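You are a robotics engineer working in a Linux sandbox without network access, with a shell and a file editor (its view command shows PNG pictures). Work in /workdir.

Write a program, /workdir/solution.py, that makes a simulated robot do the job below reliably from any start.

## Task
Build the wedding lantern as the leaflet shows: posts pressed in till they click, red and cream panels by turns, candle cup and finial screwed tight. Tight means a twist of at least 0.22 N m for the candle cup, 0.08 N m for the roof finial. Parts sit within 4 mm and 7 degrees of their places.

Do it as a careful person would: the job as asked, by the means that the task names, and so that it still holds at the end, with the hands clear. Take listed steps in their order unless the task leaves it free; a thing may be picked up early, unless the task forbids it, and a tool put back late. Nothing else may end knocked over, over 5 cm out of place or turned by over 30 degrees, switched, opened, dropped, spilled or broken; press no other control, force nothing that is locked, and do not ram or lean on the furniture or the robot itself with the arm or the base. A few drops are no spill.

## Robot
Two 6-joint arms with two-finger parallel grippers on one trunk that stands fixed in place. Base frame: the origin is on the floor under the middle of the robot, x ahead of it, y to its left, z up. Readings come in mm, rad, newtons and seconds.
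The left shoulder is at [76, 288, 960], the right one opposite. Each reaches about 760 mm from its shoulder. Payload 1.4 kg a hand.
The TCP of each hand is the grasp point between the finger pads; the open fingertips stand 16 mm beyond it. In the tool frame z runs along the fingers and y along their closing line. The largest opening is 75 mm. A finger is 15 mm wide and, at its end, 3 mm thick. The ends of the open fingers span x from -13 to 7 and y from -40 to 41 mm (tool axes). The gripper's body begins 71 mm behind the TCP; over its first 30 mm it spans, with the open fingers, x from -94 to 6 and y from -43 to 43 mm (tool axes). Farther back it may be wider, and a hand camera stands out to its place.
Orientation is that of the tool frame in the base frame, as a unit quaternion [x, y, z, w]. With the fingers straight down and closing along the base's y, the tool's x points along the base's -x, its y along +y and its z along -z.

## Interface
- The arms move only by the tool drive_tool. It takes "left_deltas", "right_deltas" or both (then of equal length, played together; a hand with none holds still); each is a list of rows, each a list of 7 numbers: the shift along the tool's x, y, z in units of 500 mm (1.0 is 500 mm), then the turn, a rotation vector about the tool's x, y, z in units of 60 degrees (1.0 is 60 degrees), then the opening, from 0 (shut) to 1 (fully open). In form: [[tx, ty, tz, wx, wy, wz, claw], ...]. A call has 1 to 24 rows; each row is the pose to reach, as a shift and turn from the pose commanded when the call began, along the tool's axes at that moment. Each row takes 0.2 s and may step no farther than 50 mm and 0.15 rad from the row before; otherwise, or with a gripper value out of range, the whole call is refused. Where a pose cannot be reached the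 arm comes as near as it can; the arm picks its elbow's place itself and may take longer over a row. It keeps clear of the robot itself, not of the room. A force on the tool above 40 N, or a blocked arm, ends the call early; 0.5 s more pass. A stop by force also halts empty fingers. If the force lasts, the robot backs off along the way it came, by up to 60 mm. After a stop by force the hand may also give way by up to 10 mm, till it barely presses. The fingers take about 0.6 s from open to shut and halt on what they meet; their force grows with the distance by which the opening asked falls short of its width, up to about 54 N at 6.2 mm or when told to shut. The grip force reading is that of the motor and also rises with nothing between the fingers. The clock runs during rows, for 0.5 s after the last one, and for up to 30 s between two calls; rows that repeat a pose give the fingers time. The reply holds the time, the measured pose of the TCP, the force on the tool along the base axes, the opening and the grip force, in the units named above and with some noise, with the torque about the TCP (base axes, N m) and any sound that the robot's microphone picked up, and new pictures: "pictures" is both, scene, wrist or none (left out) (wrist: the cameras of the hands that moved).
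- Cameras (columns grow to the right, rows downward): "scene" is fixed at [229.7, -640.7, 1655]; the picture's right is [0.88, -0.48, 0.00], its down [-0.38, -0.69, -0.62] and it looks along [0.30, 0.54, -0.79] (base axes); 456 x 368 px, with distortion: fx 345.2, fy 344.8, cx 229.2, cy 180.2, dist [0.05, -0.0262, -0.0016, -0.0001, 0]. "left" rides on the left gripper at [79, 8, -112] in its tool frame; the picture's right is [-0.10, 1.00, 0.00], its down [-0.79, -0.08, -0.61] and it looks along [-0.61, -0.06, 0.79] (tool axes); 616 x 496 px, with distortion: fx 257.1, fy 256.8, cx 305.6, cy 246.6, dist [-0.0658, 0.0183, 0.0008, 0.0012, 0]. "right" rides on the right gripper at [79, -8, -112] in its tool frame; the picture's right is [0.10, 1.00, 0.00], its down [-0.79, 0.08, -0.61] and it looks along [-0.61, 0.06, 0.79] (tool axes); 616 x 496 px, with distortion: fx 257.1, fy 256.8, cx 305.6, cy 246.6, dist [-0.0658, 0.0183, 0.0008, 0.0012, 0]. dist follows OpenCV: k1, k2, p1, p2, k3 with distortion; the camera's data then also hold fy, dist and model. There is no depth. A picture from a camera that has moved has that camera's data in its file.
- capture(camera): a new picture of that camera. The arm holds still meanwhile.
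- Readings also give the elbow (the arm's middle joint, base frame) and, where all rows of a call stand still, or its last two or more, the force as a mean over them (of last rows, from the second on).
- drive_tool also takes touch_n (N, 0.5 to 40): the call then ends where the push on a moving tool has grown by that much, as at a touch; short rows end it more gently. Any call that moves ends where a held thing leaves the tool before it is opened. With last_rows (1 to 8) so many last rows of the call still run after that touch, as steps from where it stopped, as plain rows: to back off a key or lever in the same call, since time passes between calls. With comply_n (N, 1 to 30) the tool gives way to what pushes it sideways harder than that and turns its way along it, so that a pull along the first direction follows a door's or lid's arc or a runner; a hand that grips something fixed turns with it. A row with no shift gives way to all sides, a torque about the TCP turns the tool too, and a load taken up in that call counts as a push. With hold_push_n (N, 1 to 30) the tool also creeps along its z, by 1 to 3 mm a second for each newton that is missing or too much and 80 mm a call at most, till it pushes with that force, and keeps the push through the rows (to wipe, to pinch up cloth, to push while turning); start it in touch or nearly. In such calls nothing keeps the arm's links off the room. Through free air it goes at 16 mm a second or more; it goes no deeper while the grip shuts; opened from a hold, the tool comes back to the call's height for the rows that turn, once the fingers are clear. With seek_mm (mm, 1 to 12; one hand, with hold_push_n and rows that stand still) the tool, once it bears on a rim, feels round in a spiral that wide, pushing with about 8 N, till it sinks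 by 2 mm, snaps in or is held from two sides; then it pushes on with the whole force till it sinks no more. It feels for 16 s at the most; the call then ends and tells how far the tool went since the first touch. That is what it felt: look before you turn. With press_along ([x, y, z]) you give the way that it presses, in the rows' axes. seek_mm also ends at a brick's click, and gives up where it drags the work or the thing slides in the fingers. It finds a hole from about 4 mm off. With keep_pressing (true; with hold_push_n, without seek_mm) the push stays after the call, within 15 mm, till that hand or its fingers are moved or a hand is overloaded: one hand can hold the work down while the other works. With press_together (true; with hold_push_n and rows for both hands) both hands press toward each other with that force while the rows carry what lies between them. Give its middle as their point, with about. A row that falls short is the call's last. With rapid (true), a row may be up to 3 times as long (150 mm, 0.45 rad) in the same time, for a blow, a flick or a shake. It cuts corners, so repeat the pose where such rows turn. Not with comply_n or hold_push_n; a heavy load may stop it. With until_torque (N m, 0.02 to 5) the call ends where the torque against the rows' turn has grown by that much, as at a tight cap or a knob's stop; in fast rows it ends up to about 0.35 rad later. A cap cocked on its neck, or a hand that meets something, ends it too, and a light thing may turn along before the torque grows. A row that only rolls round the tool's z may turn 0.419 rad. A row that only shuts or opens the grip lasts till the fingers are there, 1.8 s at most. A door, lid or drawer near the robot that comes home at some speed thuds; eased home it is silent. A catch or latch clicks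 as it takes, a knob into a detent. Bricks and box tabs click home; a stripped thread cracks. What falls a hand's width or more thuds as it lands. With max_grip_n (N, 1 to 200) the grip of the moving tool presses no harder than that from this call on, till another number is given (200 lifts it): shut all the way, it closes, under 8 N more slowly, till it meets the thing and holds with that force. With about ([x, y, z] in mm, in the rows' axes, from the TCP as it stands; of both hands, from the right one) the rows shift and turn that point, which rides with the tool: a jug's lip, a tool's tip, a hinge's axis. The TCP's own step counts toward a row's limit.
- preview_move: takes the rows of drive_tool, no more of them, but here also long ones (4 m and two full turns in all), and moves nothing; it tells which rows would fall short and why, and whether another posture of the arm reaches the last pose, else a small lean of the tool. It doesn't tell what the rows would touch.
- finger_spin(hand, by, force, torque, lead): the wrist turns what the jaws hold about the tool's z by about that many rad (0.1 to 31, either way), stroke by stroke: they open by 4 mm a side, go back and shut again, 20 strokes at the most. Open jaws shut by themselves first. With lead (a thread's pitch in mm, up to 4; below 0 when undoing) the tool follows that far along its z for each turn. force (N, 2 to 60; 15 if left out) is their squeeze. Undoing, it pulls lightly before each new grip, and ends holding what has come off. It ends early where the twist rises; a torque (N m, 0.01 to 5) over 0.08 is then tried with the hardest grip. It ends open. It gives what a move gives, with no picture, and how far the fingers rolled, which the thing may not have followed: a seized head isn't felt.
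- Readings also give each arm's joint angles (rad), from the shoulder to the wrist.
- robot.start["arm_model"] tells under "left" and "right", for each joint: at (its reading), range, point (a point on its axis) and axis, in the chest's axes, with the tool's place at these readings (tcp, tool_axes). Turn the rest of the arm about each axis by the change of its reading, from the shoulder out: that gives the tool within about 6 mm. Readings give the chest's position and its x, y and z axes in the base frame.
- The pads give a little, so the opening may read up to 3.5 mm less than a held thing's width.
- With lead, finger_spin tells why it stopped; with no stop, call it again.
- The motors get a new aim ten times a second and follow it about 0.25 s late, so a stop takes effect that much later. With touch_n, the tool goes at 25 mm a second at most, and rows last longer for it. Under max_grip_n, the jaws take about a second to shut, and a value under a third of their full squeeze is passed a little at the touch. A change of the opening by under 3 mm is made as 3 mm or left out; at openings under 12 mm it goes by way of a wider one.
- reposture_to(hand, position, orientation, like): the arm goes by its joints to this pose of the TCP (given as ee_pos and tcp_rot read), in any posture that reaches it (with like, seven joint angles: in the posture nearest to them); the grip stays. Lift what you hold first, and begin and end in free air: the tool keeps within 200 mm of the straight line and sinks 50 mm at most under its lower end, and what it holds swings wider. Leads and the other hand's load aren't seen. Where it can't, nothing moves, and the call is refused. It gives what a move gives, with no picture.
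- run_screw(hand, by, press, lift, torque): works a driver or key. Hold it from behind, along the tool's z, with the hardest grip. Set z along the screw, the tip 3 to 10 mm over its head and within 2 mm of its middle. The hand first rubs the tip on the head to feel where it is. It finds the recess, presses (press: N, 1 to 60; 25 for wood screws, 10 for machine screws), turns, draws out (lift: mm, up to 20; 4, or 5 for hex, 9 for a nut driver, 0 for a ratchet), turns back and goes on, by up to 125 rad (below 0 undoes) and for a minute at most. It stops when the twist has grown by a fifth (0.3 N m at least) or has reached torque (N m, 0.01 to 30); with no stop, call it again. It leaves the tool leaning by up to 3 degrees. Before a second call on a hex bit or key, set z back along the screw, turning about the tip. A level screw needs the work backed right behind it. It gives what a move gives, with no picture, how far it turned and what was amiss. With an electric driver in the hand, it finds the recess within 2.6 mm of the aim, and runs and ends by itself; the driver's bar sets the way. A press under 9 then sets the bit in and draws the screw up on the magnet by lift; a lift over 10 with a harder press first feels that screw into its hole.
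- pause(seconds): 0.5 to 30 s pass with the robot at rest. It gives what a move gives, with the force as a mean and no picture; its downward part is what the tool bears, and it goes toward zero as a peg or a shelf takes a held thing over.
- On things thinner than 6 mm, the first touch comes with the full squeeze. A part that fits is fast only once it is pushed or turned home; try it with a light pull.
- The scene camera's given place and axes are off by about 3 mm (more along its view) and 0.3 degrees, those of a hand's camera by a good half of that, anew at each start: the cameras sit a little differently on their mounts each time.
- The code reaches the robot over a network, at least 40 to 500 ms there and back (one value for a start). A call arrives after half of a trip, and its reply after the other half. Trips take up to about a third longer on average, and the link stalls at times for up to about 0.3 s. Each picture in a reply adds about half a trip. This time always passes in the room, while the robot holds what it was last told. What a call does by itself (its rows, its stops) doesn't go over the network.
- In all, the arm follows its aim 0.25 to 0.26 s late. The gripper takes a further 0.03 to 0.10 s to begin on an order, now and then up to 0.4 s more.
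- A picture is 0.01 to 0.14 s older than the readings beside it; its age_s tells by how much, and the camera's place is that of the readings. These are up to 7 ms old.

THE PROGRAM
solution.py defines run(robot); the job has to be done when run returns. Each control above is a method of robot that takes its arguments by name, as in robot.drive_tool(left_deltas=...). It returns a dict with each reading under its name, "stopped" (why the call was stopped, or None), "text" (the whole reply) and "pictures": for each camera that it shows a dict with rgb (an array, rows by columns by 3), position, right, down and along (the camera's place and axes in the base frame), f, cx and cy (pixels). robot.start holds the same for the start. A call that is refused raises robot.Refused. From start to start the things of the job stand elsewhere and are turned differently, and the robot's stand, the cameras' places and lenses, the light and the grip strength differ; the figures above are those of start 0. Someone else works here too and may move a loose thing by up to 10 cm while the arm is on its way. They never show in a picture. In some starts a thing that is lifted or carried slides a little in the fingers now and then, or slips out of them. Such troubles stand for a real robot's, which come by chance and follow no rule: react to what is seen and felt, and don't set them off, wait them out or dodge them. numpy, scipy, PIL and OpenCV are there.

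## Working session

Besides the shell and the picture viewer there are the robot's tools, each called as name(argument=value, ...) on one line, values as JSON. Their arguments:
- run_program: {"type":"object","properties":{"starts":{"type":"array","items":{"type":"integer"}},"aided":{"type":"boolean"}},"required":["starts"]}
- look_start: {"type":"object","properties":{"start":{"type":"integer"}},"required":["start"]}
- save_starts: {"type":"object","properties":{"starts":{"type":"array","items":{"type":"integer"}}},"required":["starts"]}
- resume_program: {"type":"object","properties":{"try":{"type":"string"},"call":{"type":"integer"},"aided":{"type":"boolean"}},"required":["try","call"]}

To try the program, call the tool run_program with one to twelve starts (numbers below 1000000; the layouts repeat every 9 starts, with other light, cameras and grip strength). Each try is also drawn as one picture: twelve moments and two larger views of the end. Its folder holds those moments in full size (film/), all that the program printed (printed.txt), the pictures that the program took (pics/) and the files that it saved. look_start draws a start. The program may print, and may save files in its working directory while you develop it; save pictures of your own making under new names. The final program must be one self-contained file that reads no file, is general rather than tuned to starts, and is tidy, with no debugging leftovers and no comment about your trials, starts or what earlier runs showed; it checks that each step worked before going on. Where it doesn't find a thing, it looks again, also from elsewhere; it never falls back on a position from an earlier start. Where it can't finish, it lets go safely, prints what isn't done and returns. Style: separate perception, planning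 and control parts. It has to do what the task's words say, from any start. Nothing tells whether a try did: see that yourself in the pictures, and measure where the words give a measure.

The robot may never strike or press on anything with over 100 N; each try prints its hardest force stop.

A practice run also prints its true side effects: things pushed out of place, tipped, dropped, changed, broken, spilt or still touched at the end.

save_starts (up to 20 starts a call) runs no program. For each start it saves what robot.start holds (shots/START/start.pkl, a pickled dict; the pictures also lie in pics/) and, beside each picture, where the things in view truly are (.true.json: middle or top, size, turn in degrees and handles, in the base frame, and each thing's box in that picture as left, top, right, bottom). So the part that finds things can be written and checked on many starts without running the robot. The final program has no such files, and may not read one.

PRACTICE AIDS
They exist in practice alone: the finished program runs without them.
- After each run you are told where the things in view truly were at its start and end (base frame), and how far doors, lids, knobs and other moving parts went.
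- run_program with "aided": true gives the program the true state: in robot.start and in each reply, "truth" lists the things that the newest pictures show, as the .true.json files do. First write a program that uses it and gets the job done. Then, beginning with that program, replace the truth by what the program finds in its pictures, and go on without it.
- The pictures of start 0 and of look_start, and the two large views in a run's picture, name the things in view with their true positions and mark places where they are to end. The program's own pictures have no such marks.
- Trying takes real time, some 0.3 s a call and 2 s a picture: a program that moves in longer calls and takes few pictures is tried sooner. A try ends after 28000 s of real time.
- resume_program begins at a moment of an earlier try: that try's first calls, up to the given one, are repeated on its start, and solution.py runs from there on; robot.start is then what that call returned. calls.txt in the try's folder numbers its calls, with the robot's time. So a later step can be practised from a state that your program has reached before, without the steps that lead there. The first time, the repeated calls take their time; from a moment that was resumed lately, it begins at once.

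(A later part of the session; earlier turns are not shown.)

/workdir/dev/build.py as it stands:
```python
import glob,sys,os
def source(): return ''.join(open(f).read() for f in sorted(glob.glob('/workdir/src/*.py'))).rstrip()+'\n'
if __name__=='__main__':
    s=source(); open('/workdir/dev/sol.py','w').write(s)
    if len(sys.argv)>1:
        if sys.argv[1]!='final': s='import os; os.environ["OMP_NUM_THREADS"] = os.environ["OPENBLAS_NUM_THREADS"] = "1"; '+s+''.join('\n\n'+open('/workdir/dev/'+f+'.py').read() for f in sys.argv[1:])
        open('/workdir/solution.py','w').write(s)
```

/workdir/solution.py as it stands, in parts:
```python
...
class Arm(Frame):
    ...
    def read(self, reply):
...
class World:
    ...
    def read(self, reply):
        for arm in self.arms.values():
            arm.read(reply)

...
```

```bash
cd /workdir; cat src/d_vision.py
```

```text
# ======================================================================================
# Perception: pictures
# ======================================================================================

# Brightness, red over green and green over blue, as logarithms against the table's colour:
# their means, then their spreads.
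COLOURS = {
    "table": ((-0.08, 0.0, 0.0), (0.22, 0.04, 0.04)),
    "grey": ((-0.85, 0.17, 0.14), (0.25, 0.045, 0.045)),
    "dark wood": ((-0.90, 0.44, 0.18), (0.32, 0.085, 0.06)),
    "light wood": ((-0.25, 0.36, 0.45), (0.30, 0.06, 0.08)),
    "brass": ((-0.45, 0.42, 1.05), (0.40, 0.11, 0.25)),
    "red": ((-0.70, 1.00, 0.24), (0.35, 0.20, 0.14)),
    "white": ((-0.10, 0.23, 0.27), (0.25, 0.05, 0.05)),
}
CLEAR_MATCH = 0.72      # the share of a thing's edge points that a picture bears out where it is beyond doubt
PANEL_PROUD = 4.0       # a panel that shows higher than this is not in its slot


class View:
    """A picture with the belief about the camera that took it."""

    def __init__(self, world, name, picture):
        self.world, self.name, self.camera = world, name, world.cameras[name]
        self.rgb = np.asarray(picture["rgb"], np.float32)
        self.focal = np.array([picture["f"], picture.get("fy", picture["f"])])
        self.centre = np.array([picture["cx"], picture["cy"]])
        self.distortion = np.array(picture.get("dist", np.zeros(5)), float)
        self.smooth = cv2.GaussianBlur(self.rgb, (0, 0), 0.7)
        self.linear = cv2.GaussianBlur((self.rgb / 255) ** 2.2, (0, 0), 0.7)

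    def pixels(self, points):
        """Where points of the room fall in the picture; far outside it if behind the camera."""
        local = apply(inverse(self.camera.pose), points)
        depth = np.maximum(local[..., 2], 1e-3)
        x, y = np.clip(local[..., 0] / depth, -3, 3), np.clip(local[..., 1] / depth, -3, 3)
        k1, k2, p1, p2, _ = self.distortion
        square = np.minimum(x * x + y * y, 3)
        gain = 1 + k1 * square + k2 * square ** 2
        bent = np.stack([x * gain + 2 * p1 * x * y + p2 * (square + 2 * x * x),
                         y * gain + p1 * (square + 2 * y * y) + 2 * p2 * x * y], -1)
        return np.where(local[..., 2:] > 20, bent * self.focal + self.centre, -1e3)

    def inside(self, pixels, border=5):
        return ((pixels > border) & (pixels < np.array(self.rgb.shape[1::-1]) - 1 - border)).all(-1)

    def scale(self, place):
        """Pixels per millimetre at a place."""
        return self.focal[0] / np.linalg.norm(place - self.camera.place)

    def unhidden(self, points, owner=None, ignored=()):
        """Which points lie in the picture and behind neither the robot nor a known part."""
        eye, seen = self.camera.place, self.inside(self.pixels(points))
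        screens = [(thing.shape, thing.pose, (-0.15, 0.3) if thing is owner else (0.7, 2.5))
                   for thing in self.world.things if (thing.found or thing is owner) and thing not in ignored]
        for side, arm in self.world.arms.items():
            own = side == self.name
            screens += [(shape, where, (1.0 if own else 4.0, 2.5)) for shape, where in arm.bodies()[:1 if own else None]]
        for shape, where, slack in screens:
            if seen.any():
                back = inverse(where)
                seen[seen] = ~shape.hides(apply(back, eye), apply(back, points[seen]), *slack)
        return seen

    def edge_maps(self):
        """For twelve directions, how clear an edge with that normal each pixel shows."""
        blurred = cv2.GaussianBlur(self.smooth, (0, 0), 0.8)
        gx, gy = cv2.Sobel(blurred, -1, 1, 0, scale=1 / 8), cv2.Sobel(blurred, -1, 0, 1, scale=1 / 8)
        xx, xy, yy = (gx * gx).sum(2), (gx * gy).sum(2), (gy * gy).sum(2)
        maps = []
        for angle in np.arange(12) * np.pi / 12:
            cos, sin = np.float32(np.cos(angle)), np.float32(np.sin(angle))
            along = np.maximum(xx * cos * cos + 2 * xy * cos * sin + yy * sin * sin, 0)
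            clear = np.maximum(np.sqrt(along) - 1.5 * np.sqrt(np.maximum(xx + yy - along, 0)), 0)
            maps.append(cv2.GaussianBlur(clear / (clear + 4), (0, 0), 1.0))
        return np.pad(np.array(maps)[:, 1:-1, 1:-1], ((0, 0), (1, 1), (1, 1)), constant_values=0.15)

    def support(self, pixels, bins):
        """How many clear edges of these directions the picture has, for each set of pixels."""
        _, height, width = self.edge_maps.shape
        column = np.clip(pixels[..., 0] + 0.5, 0, width - 1).astype(np.int32)
        row = np.clip(pixels[..., 1] + 0.5, 0, height - 1).astype(np.int32)
        return self.edge_maps.ravel()[(bins * height + row) * width + column].sum(-1)

    def tones(self):
        """Each pixel's colour against that of the table, which is the bluest bright thing in view."""
        red, green, blue = np.moveaxis(np.log(self.smooth + 6), 2, 0)
        tones = np.stack([(red + green + blue) / 3, red - green, green - blue], -1)
        blueness = (blue - red) * (blue > green + 0.04) * (tones[..., 0] > 4.3)
        bluish = tones[blueness > max(0.65 * np.percentile(blueness, 99), 0.12)]
        return tones - (np.median(bluish, axis=0) if len(bluish) > 500 else np.array([5.0, -0.14, -0.18]))

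    def colour_maps(self):
        """For each colour, how well each pixel shows it, from 0 to 1."""
        return {name: 1 / (1 + ((((self.tones - mean) / size) ** 2).sum(-1) / 8) ** 2)
                for name, (mean, size) in COLOURS.items()}

    def colour_at(self, colour, points):
        pixels = self.pixels(points)
        inside = self.inside(pixels, 0)
        column, row = np.moveaxis(np.where(inside[..., None], np.round(pixels), 0).astype(int), -1, 0)
        return np.where(inside, self.colour_maps[colour][row, column], 0.3)

    def edges_near(self, pixels, normals, dark, reach):
        """The offsets and strengths of the three clearest edges across each of these pixels."""
        steps = np.arange(-reach - 1, reach + 1.01, 0.5)
        tangents = np.c_[-normals[:, 1], normals[:, 0]]
        grid = ((pixels + np.multiply.outer([-1, 0, 1], tangents))[:, :, None]
                + steps[:, None] * normals[:, None]).astype(np.float32).reshape(-1, len(steps), 2)

        def slopes(image):
            profile = cv2.remap(image, grid, None, cv2.INTER_CUBIC, borderMode=cv2.BORDER_REPLICATE)
            profile = profile.reshape(3, len(pixels), len(steps), 3).mean(0)
            return profile[:, 2:] - profile[:, :-2]

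        slope = slopes(self.smooth)
        contrast, light = np.linalg.norm(slope, axis=2), np.linalg.norm(slopes(self.linear), axis=2)
        before, at, after = light[:, :-2], light[:, 1:-1], light[:, 2:]
        peaks = (at >= after) & (at > before) & (dark[:, None] * slope[:, 1:-1, 0] <= 0)
        strengths = peaks * contrast[:, 1:-1]
        offsets = steps[2:-2] + 0.25 * (before - after) / np.minimum(before - 2 * at + after, -1e-9)
        best = np.argsort(-strengths, axis=1)[:, :3]
        return np.take_along_axis(offsets * peaks, best, 1), np.take_along_axis(strengths, best, 1)


class Outline:
    """The visible edge points of a thing in a view, and the picture's edges near them."""

    def __init__(self, view, thing):
        self.view, self.thing = view, thing
        rows = thing.shape.outline(apply(inverse(thing.pose), view.camera.place))
        rows = rows[view.unhidden(apply(thing.pose, rows[:, :3]), thing)]
        self.points, self.ways, self.dark, self.faint = rows[:, :3], rows[:, 3:6], rows[:, 6], rows[:, 7] > 0
        self.aim()

    def __len__(self):
        return len(self.points)

    def project(self, change=np.eye(4)):
        return self.view.pixels(apply(self.thing.pose @ change, self.points))

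    def aim(self):
        """Takes the pixels, normals and pixel motions per twist at the believed pose."""
        self.pixels = self.project()
        tangents = unit(self.view.pixels(apply(self.thing.pose, self.points + 0.3 * self.ways)) - self.pixels)
        self.normals = np.c_[tangents[:, 1], -tangents[:, 0]]
        changes = [pose(turn(axis * 1e-3)) for axis in np.eye(3)] + [level(*axis * 1e-3) for axis in np.eye(3)]
        self.motion = np.stack([(self.project(change) - self.pixels) * 1e3 for change in changes], -1)
        self.jacobian = np.einsum("ki,kij->kj", self.normals, self.motion)

    def bins(self):
        return np.round(np.arctan2(self.normals[:, 1], self.normals[:, 0]) * 12 / np.pi).astype(int) % 12

    def support(self, pixels):
        return self.view.support(pixels, self.bins())

    def search(self, reach):
        self.aim()
        self.offsets, self.strengths = self.view.edges_near(self.pixels, self.normals, self.dark, reach)

    def misses(self):
        return self.offsets - ((self.project() - self.pixels) * self.normals).sum(1)[:, None]

    def equations(self, tolerance):
        """The normal equations for the thing's twist; edges beyond the tolerance hardly count."""
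        misses = self.misses()
        weights = (np.minimum(self.strengths / 12, 1) ** 2) / (1 + (misses / tolerance) ** 2) ** 2
        best = weights.argmax(1)[:, None]
        miss, weight = np.take_along_axis(misses, best, 1)[:, 0], np.take_along_axis(weights, best, 1)[:, 0]
        weighted = self.jacobian.T * weight / 0.45 ** 2
        swelling = (self.jacobian[:, 3:] * self.points) @ self.thing.shape.thin
        weighted -= np.outer(weighted @ swelling, swelling * weight) / (swelling ** 2 @ weight + 30)
        return weighted @ self.jacobian, weighted @ miss

    def noise(self):
        """The covariance of a fit's own error; the size of a far thing tells its distance poorly."""
        ray = np.r_[0, 0, 0, apply(inverse(self.thing.pose), self.view.camera.place) - self.points.mean(0)]
        return np.diag(spread(0.12, 0.12, 0.12, 0.15) ** 2) + np.outer(ray, ray) * (ray @ ray) / 50_000 ** 2

    def agreement(self):
        """The share of the edge points that the picture bears out."""
        met = ((np.abs(self.misses()) < 0.9) & (self.strengths > 3.5)).any(1)
        return met.sum() / max((met | ~self.faint).sum(), 1)


class EdgeFit:
    """An iterated Kalman update from outlines, which can be kept or undone."""

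    def __init__(self, belief):
        self.belief, self.prior, self.step, self.last = belief, belief.means(), np.zeros(len(belief.covariance)), None

    def improve(self, outlines, tolerances):
        link = np.vstack([outline.thing.twist_against(outline.view.camera) for outline in outlines])
        noise = block_diag(*(outline.noise() for outline in outlines))
        for tolerance in tolerances:
            matrices, vectors = zip(*(outline.equations(tolerance) for outline in outlines))
            self.last = link, block_diag(*matrices), noise
            self.step = self.belief.gain(*self.last) @ (np.concatenate(vectors) + self.last[1] @ link @ self.step)
            self.belief.restore(self.prior)
            self.belief.shift(self.step)

    def keep(self):
        self.belief.sharpen(*self.last)

    def undo(self):
        self.belief.restore(self.prior)
        self.step[:] = 0


def colour_share(view, thing, instead=None):
    """How well the picture shows a thing's own colours, or another one instead, where it is believed."""
    shares = []
    for colour, points in thing.shape.spots:
        if colour != "table":
            points = apply(thing.pose, points)
            shares += list(view.colour_at(instead or colour, points[view.unhidden(points, ignored=[thing])]))
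    return np.mean(shares) if shares else 0.0


def stands_out(view, thing):
    """Whether a fitted thing shows clearly enough, by edges, colours and the table round it, to be no other."""
    outline = Outline(view, thing)
    if len(outline) < 28:
        return False
    outline.search(2)
    around = [apply(thing.pose, points) for colour, points in thing.shape.spots if colour == "table" and not thing.parent]
    bare = [share for points in around for share in view.colour_at("table", points[view.unhidden(points)])]
    return outline.agreement() > CLEAR_MATCH and colour_share(view, thing) > 0.6 and np.mean(bare or [1]) > 0.55


def match_coarsely(outlines):
    """Takes as edges the outlines' best match when moved as one, by sampling what the belief allows."""
    view, first = outlines[0].view, outlines[0].thing
    link = first.twist_against(view.camera)
    variances, root = np.linalg.eigh(link @ first.belief.covariance @ link.T)
    root *= np.sqrt(np.abs(variances))
    motions = [outline.motion @ adjoint(inverse(outline.thing.pose) @ first.pose) @ root for outline in outlines]
    every = sum(map(len, outlines)) // 250 + 1
    motion = np.vstack(motions)[::every].astype(np.float32)
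    pixels = np.vstack([outline.pixels for outline in outlines])[::every].astype(np.float32)
    bins = np.concatenate([outline.bins() for outline in outlines])[::every]
    _, sizes, ways = np.linalg.svd(motion.reshape(-1, 6) / np.sqrt(len(motion)), full_matrices=False)
    if np.linalg.norm(sizes) < 1:
        return False
    random = np.random.default_rng(0)
    count = int(np.clip(40 * np.prod(np.maximum(sizes, 1)), 1500, 30000))
    samples = np.r_[np.zeros((1, 6)), random.normal(size=(count, 6)) * np.where(sizes > 1, 1.5, 0.5)]
    for scatter in (1.6, 0.8, 0.4, 0):
        batches = np.array_split((samples @ ways).astype(np.float32), len(samples) // 500)
        moves = ((batch @ motion.reshape(-1, 6).T).reshape(len(batch), -1, 2) for batch in batches)
        scores = np.concatenate([view.support(pixels + move, bins) for move in moves]) * (1 - 0.008 * (samples ** 2).sum(1))
        best = samples[np.argsort(-scores)[:40]]
        samples = np.r_[best, np.repeat(best, 25, 0) + random.normal(size=(1000, 6)) * scatter / np.maximum(sizes, 1.5)]
    for outline, own in zip(outlines, motions):
        outline.offsets = (own @ (best[0] @ ways) * outline.normals).sum(1)[:, None]
        outline.strengths = np.full_like(outline.offsets, 3.0)
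    return True


def fit_edges(view, things):
    """Moves the belief to where the outlines best meet the picture's edges; gives the fit, the outlines and a score."""
    def visible():
        outlines = [Outline(view, thing) for thing in things]
        outlines = [outline for outline in outlines if len(outline) >= 10]
        return outlines if sum(map(len, outlines)) >= 14 else []

    fit, outlines = EdgeFit(view.world.belief), visible()
    if outlines and match_coarsely(outlines):
        fit.improve(outlines, (1e3, 1e3))
        outlines = visible()
    if not outlines:
        return fit, [], 0.0
    for reach, tolerances in ((4, (3, 2, 1.5)), (3, (1.5, 1, 0.8)), (2, (0.8,))):
        for outline in outlines:
            outline.search(reach)
        fit.improve(outlines, tolerances)
    return fit, outlines, np.average([outline.agreement() for outline in outlines], weights=list(map(len, outlines)))


def fit_freely(view, things):
    """As fit_edges, but allows for an arm that bends more than thought and for things moved on the table."""
    belief, arm, root = view.world.belief, view.camera.parent, things[0].root
    expected = inverse(view.camera.pose) @ root.pose
    link = root.twist_against(view.camera)[3:5]
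    doubt = link @ belief.covariance @ link.T + np.eye(2)
    fit, outlines, score = fit_edges(view, things)
    if arm not in (None, root.parent) and sum(map(len, outlines)) > 100 and score < CLEAR_MATCH:
        fitted, covariance = belief.means(), belief.covariance.copy()
        fit.undo()
        (root.parent or arm).allow_for_contact()
        wider = fit_edges(view, things)
        if wider[2] > max(score + 0.1, CLEAR_MATCH):
            fit, outlines, score = wider
        else:
            belief.restore(fitted)
            belief.covariance = covariance
    move = inverse(view.camera.pose @ expected) @ root.pose
    if not root.is_held and move[:2, 3] @ np.linalg.solve(doubt, move[:2, 3]) > 2.5 ** 2:
        fit.undo()
        if score > CLEAR_MATCH:
            root.mean = root.mean @ level(*move[:2, 3], 0, yaw_of(move))
            root.loosen(spread(0, 3 * bool(root.shape.period), 8, 0))
            fit, outlines, _ = fit_edges(view, things)
    return fit, outlines


def track(view, things):
    """Fits things that stand on one another: True for the seen, False for the missed, None for the hidden."""
    fit, outlines = fit_freely(view, things)
    seen = dict.fromkeys(things)
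    for outline in outlines:
        seen[outline.thing] = bool(outline.agreement() >= 0.5 and colour_share(view, outline.thing, "table") < 0.4)
    good = [outline for outline in outlines if seen[outline.thing]]
    if sum(map(len, good)) <= sum(map(len, outlines)) / 2:
        fit.undo()
        return {thing: verdict and False for thing, verdict in seen.items()}
    fit.improve(good, (0.7,))
    fit.keep()
    return seen


def best_match(views, thing, poses, costs):
    """Of many poses near the believed one, that which the pictures bear out best for its cost."""
    support, count = 0.0, 10
    for outline in (Outline(view, thing) for view in views):
        if len(outline):
            points = outline.points @ poses[:, :3, :3].transpose(0, 2, 1) + poses[:, None, :3, 3]
            support, count = support + outline.support(outline.view.pixels(points)), count + len(outline)
    return poses[np.argmax(support / count - costs)]


def follow_slip(views, thing):
    """Finds a held thing in the pictures, where it may have swung or slid between the pads."""
    allow_for_slip(thing)
    with thing.belief.on_trial():
        fits = [fit_edges(view, [thing])[1:] for view in views]
    if any(outlines and score < 0.8 for outlines, score in fits):
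        pads = thing.parent.pose @ level(*PAD)
        held = inverse(pads) @ thing.pose
        step = 0.8 / np.linalg.norm(apply(held, thing.shape.cloud), axis=1).max()
        swings = np.arange(-round(0.65 / step), round(0.65 / step) + 1) * step
        slides = box(range(-6, 7, 2), [0], range(-16, 7))
        poses = np.repeat([pads @ pose(turn(Y * swing)) @ held for swing in swings], len(slides), 0)
        poses[:, :3, 3] += np.tile(slides @ [np.cross(pads[:3, 1], Z), pads[:3, 1], Z], (len(swings), 1))
        costs = np.add.outer((swings / 0.25) ** 2, (slides[:, 0] / 3) ** 2 + (slides[:, 2] / 10) ** 2).ravel() / 70
        thing.mean = inverse(thing.parent.pose) @ best_match(views, thing, poses, costs)
        thing.loosen(np.array([0.2 * DEG, 1.5 * step, 0.2 * DEG, 1.2, 0.1, 1.0]), inverse(thing.mean) @ level(*PAD))
    return any([track(view, [thing])[thing] for view in views])


def follow_lean(views, panel):
    """Finds how a panel leans in its slot, and tells how much higher than believed it stands."""
    changes = box(np.arange(-4, 4.1, 0.5) * DEG, (-1, 0, 1), np.arange(-1, 16, 0.5))
    poses = np.array([panel.pose @ pose(turn(Y * lean), (0, aside, up)) for lean, aside, up in changes])
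    change = inverse(panel.pose) @ best_match(views, panel, poses, 0.03 * (changes[:, 2] > 2) + np.abs(changes[:, 0]) / 10)
    panel.mean = panel.mean @ pose(change[:3, :3], change[:3, 3] * (change[2, 3] > PANEL_PROUD))
    return change[2, 3]


def observe(view, first=(), skipped=()):
    """Updates the belief from all that a view shows, and tells for each thing whether it was seen."""
    world, groups, seen = view.world, {}, {}
    things = [thing for thing in world.known()
              if thing not in skipped and (view.name == "scene" or view.scale(thing.root.place) > 0.55)]
    things.sort(key=lambda thing: (thing not in first, -thing.root.shape.radius * view.scale(thing.root.place)))
    for thing in things:
        if not (thing is world.foot and world.deck.parent is thing):
            groups.setdefault(thing.root, []).append(thing)
    for group in groups.values():
        seen.update(track(view, group))
    return seen


def candidates(view, thing, around, reach):
    """The upright poses on the table at which a view best shows a thing's colours and edges."""
    shape = thing.shape
    step = np.clip(shape.radius / 10, 3, 9)
    xs, ys = (np.arange(around[axis] - reach[axis], around[axis] + reach[axis], step) for axis in (0, 1))
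    places = np.stack(np.meshgrid(xs, ys, [TABLE_Z], indexing="ij"), -1).reshape(-1, 3)
    free = view.inside(view.pixels(places + shape.middle), 0)
    for other in view.world.known():
        if not other.rides_on(thing) and other.parent is None:
            local = apply(inverse(other.pose), places + Z * 3)
            for planes in other.shape.solids:
                free &= (local @ planes[:, :3].T + planes[:, 3]).max(1) > 0.4 * shape.radius
    scores, yaws = np.zeros(len(places)), np.zeros(len(places))
    for yaw in np.arange(0, shape.period, 5 * DEG) if shape.period > np.pi else [0.0]:
        own, table = [], []
        for colour, points in shape.spots:
            shares = view.colour_at(colour, places[free, None] + apply(level(yaw=yaw), points))
            (table if colour == "table" else own).append(shares)
        score = np.zeros(len(places))
        score[free] = np.hstack(own).mean(1) * (0.4 + 0.6 * np.hstack(table).mean(1))
        yaws, scores = np.where(score > scores, yaw, yaws), np.maximum(score, scores)
    results = []
    while len(results) < 3 and scores.max() > 0.25:
        best = scores.argmax()
        results.append((scores[best], level(*places[best], yaws[best])))
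        scores[np.linalg.norm(places - places[best], axis=1) < shape.radius] = 0
    return results


def detect(view, thing, around=(620, 0), reach=(300, 620)):
    """Looks for a thing that stands somewhere on the table, and takes it into the belief."""
    period = thing.shape.period
    for _, guess in candidates(view, thing, around, reach):
        if 0 < period < np.pi:
            with thing.belief.on_trial():
                guess = max((guess @ level(yaw=yaw) for yaw in np.arange(0, period, 4 * DEG)),
                            key=lambda turned: edge_support(view, thing, turned))
        if confirm(view, [thing], None, guess, spread(0.1, 3 if period else 0, 8, 0.2)):
            return True
    return False


def recognise(view, thing):
    """Looks for a thing, with all that stands on it, in its seats and round its last place on the table."""
    group = sorted(view.world.load_of(thing), key=lambda rider: rider is not thing)
    guesses = [(parent, mean, spread(1, 1, 1, 1)) for parent, mean in thing.haunts.items() if parent]
    if None in thing.haunts:
        guesses += [(None, thing.haunts[None] @ level(yaw=yaw * DEG), spread(0.1, 2.5, 25 if yaw else 45, 0.2))
                    for yaw in (0, -8, 8, -16, 16, -24, 24, -32)]
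    return any(confirm(view, group, *guess) for guess in guesses)


def confirm(view, things, parent, mean, deviations):
    """Takes the first of these things into the belief if a view shows it, or the others on it, near a pose."""
    world, thing = view.world, things[0]
    before = world.belief.means(), world.belief.covariance.copy(), thing.parent
    thing.put(parent, mean, deviations)
    if parent is None:
        world.belief.covariance = carry_along(thing, adjoint(inverse(mean)) @ view.camera.twist(), view.camera.place)
    world.mark(thing, True)
    clear = [stands_out(view, other) for other, seen in track(view, things).items() if seen]
    world.mark(thing, 3 * sum(clear) > len(clear))
    if not thing.found:
        world.belief.restore(before[0])
        world.belief.covariance, thing.parent = before[1:]
    return thing.found


def carry_along(thing, camera_twist, eye):
    """The covariance in which a thing placed by one view slides on the table as that view errs."""
    ray = apply(inverse(thing.pose), eye)
    change = np.eye(len(thing.belief.covariance))
    change[thing.slots[3:5]] += camera_twist[3:5] - np.outer(ray[:2] / ray[2], camera_twist[5])
    return change @ thing.belief.covariance @ change.T


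def edge_support(view, thing, where):
    """How well the picture's edges match the thing near a pose, allowing for a small shift."""
    thing.mean = where
    outline = Outline(view, thing)
    if not len(outline):
        return 0.0
    shifts = box(range(-4, 5), range(-4, 5), [0])[:, None, :2] * max(1.0, 2 * view.scale(thing.place))
    return outline.support(outline.pixels + shifts).max() / len(outline)


class Table:
    """The table top as the scene camera shows it; its near edge runs on straight where it is hidden."""

    def __init__(self, view):
        xs, ys = np.arange(250, 1000, 5), np.arange(-700, 700, 5)
        places = box(xs, ys, [TABLE_Z])
        bare = (view.colour_at("table", places) > 0.5).reshape(len(xs), len(ys)).astype(np.uint8)
        _, labels, stats, _ = cv2.connectedComponentsWithStats(cv2.morphologyEx(bare, cv2.MORPH_OPEN, np.ones((3, 3))))
        top = places[(labels == 1 + stats[1:, cv2.CC_STAT_AREA].argmax()).ravel(), :2]
        edges = ConvexHull(top).equations
        is_near = edges[:, 0] < -0.8
        shown = (top @ edges[:, :2].T + edges[:, 2] > -6).sum(0) * is_near
        self.edges = edges[~is_near | (shown == shown.max())]
        self.places = places[self.margin(places) > 20]

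    def margin(self, places):
        """How far places lie inside the table's edge."""
        return -(places[..., :2] @ self.edges[:, :2].T + self.edges[:, 2]).max(-1)
```

```bash
cd /workdir; cp -r src src_bak9; cd dev; python3 build.py final; cd ..; wc solution.py; python3 -m pyflakes solution.py 2>&1 | head; python3 -c "
import ast;ast.parse(open('solution.py').read())"; grep -n "print(" solution.py; tail -5 solution.py
```

```text
  2328  13428 115583 solution.py
python3.13: No module named pyflakes
1911:        print("Not done: " + ", ".join(name for name, _ in steps) if steps else "The lantern is built.")
1920:                print(f"{name}: {trouble}")
            self.world.lose(base.root)


def run(robot):
    Builder(robot).build()
```

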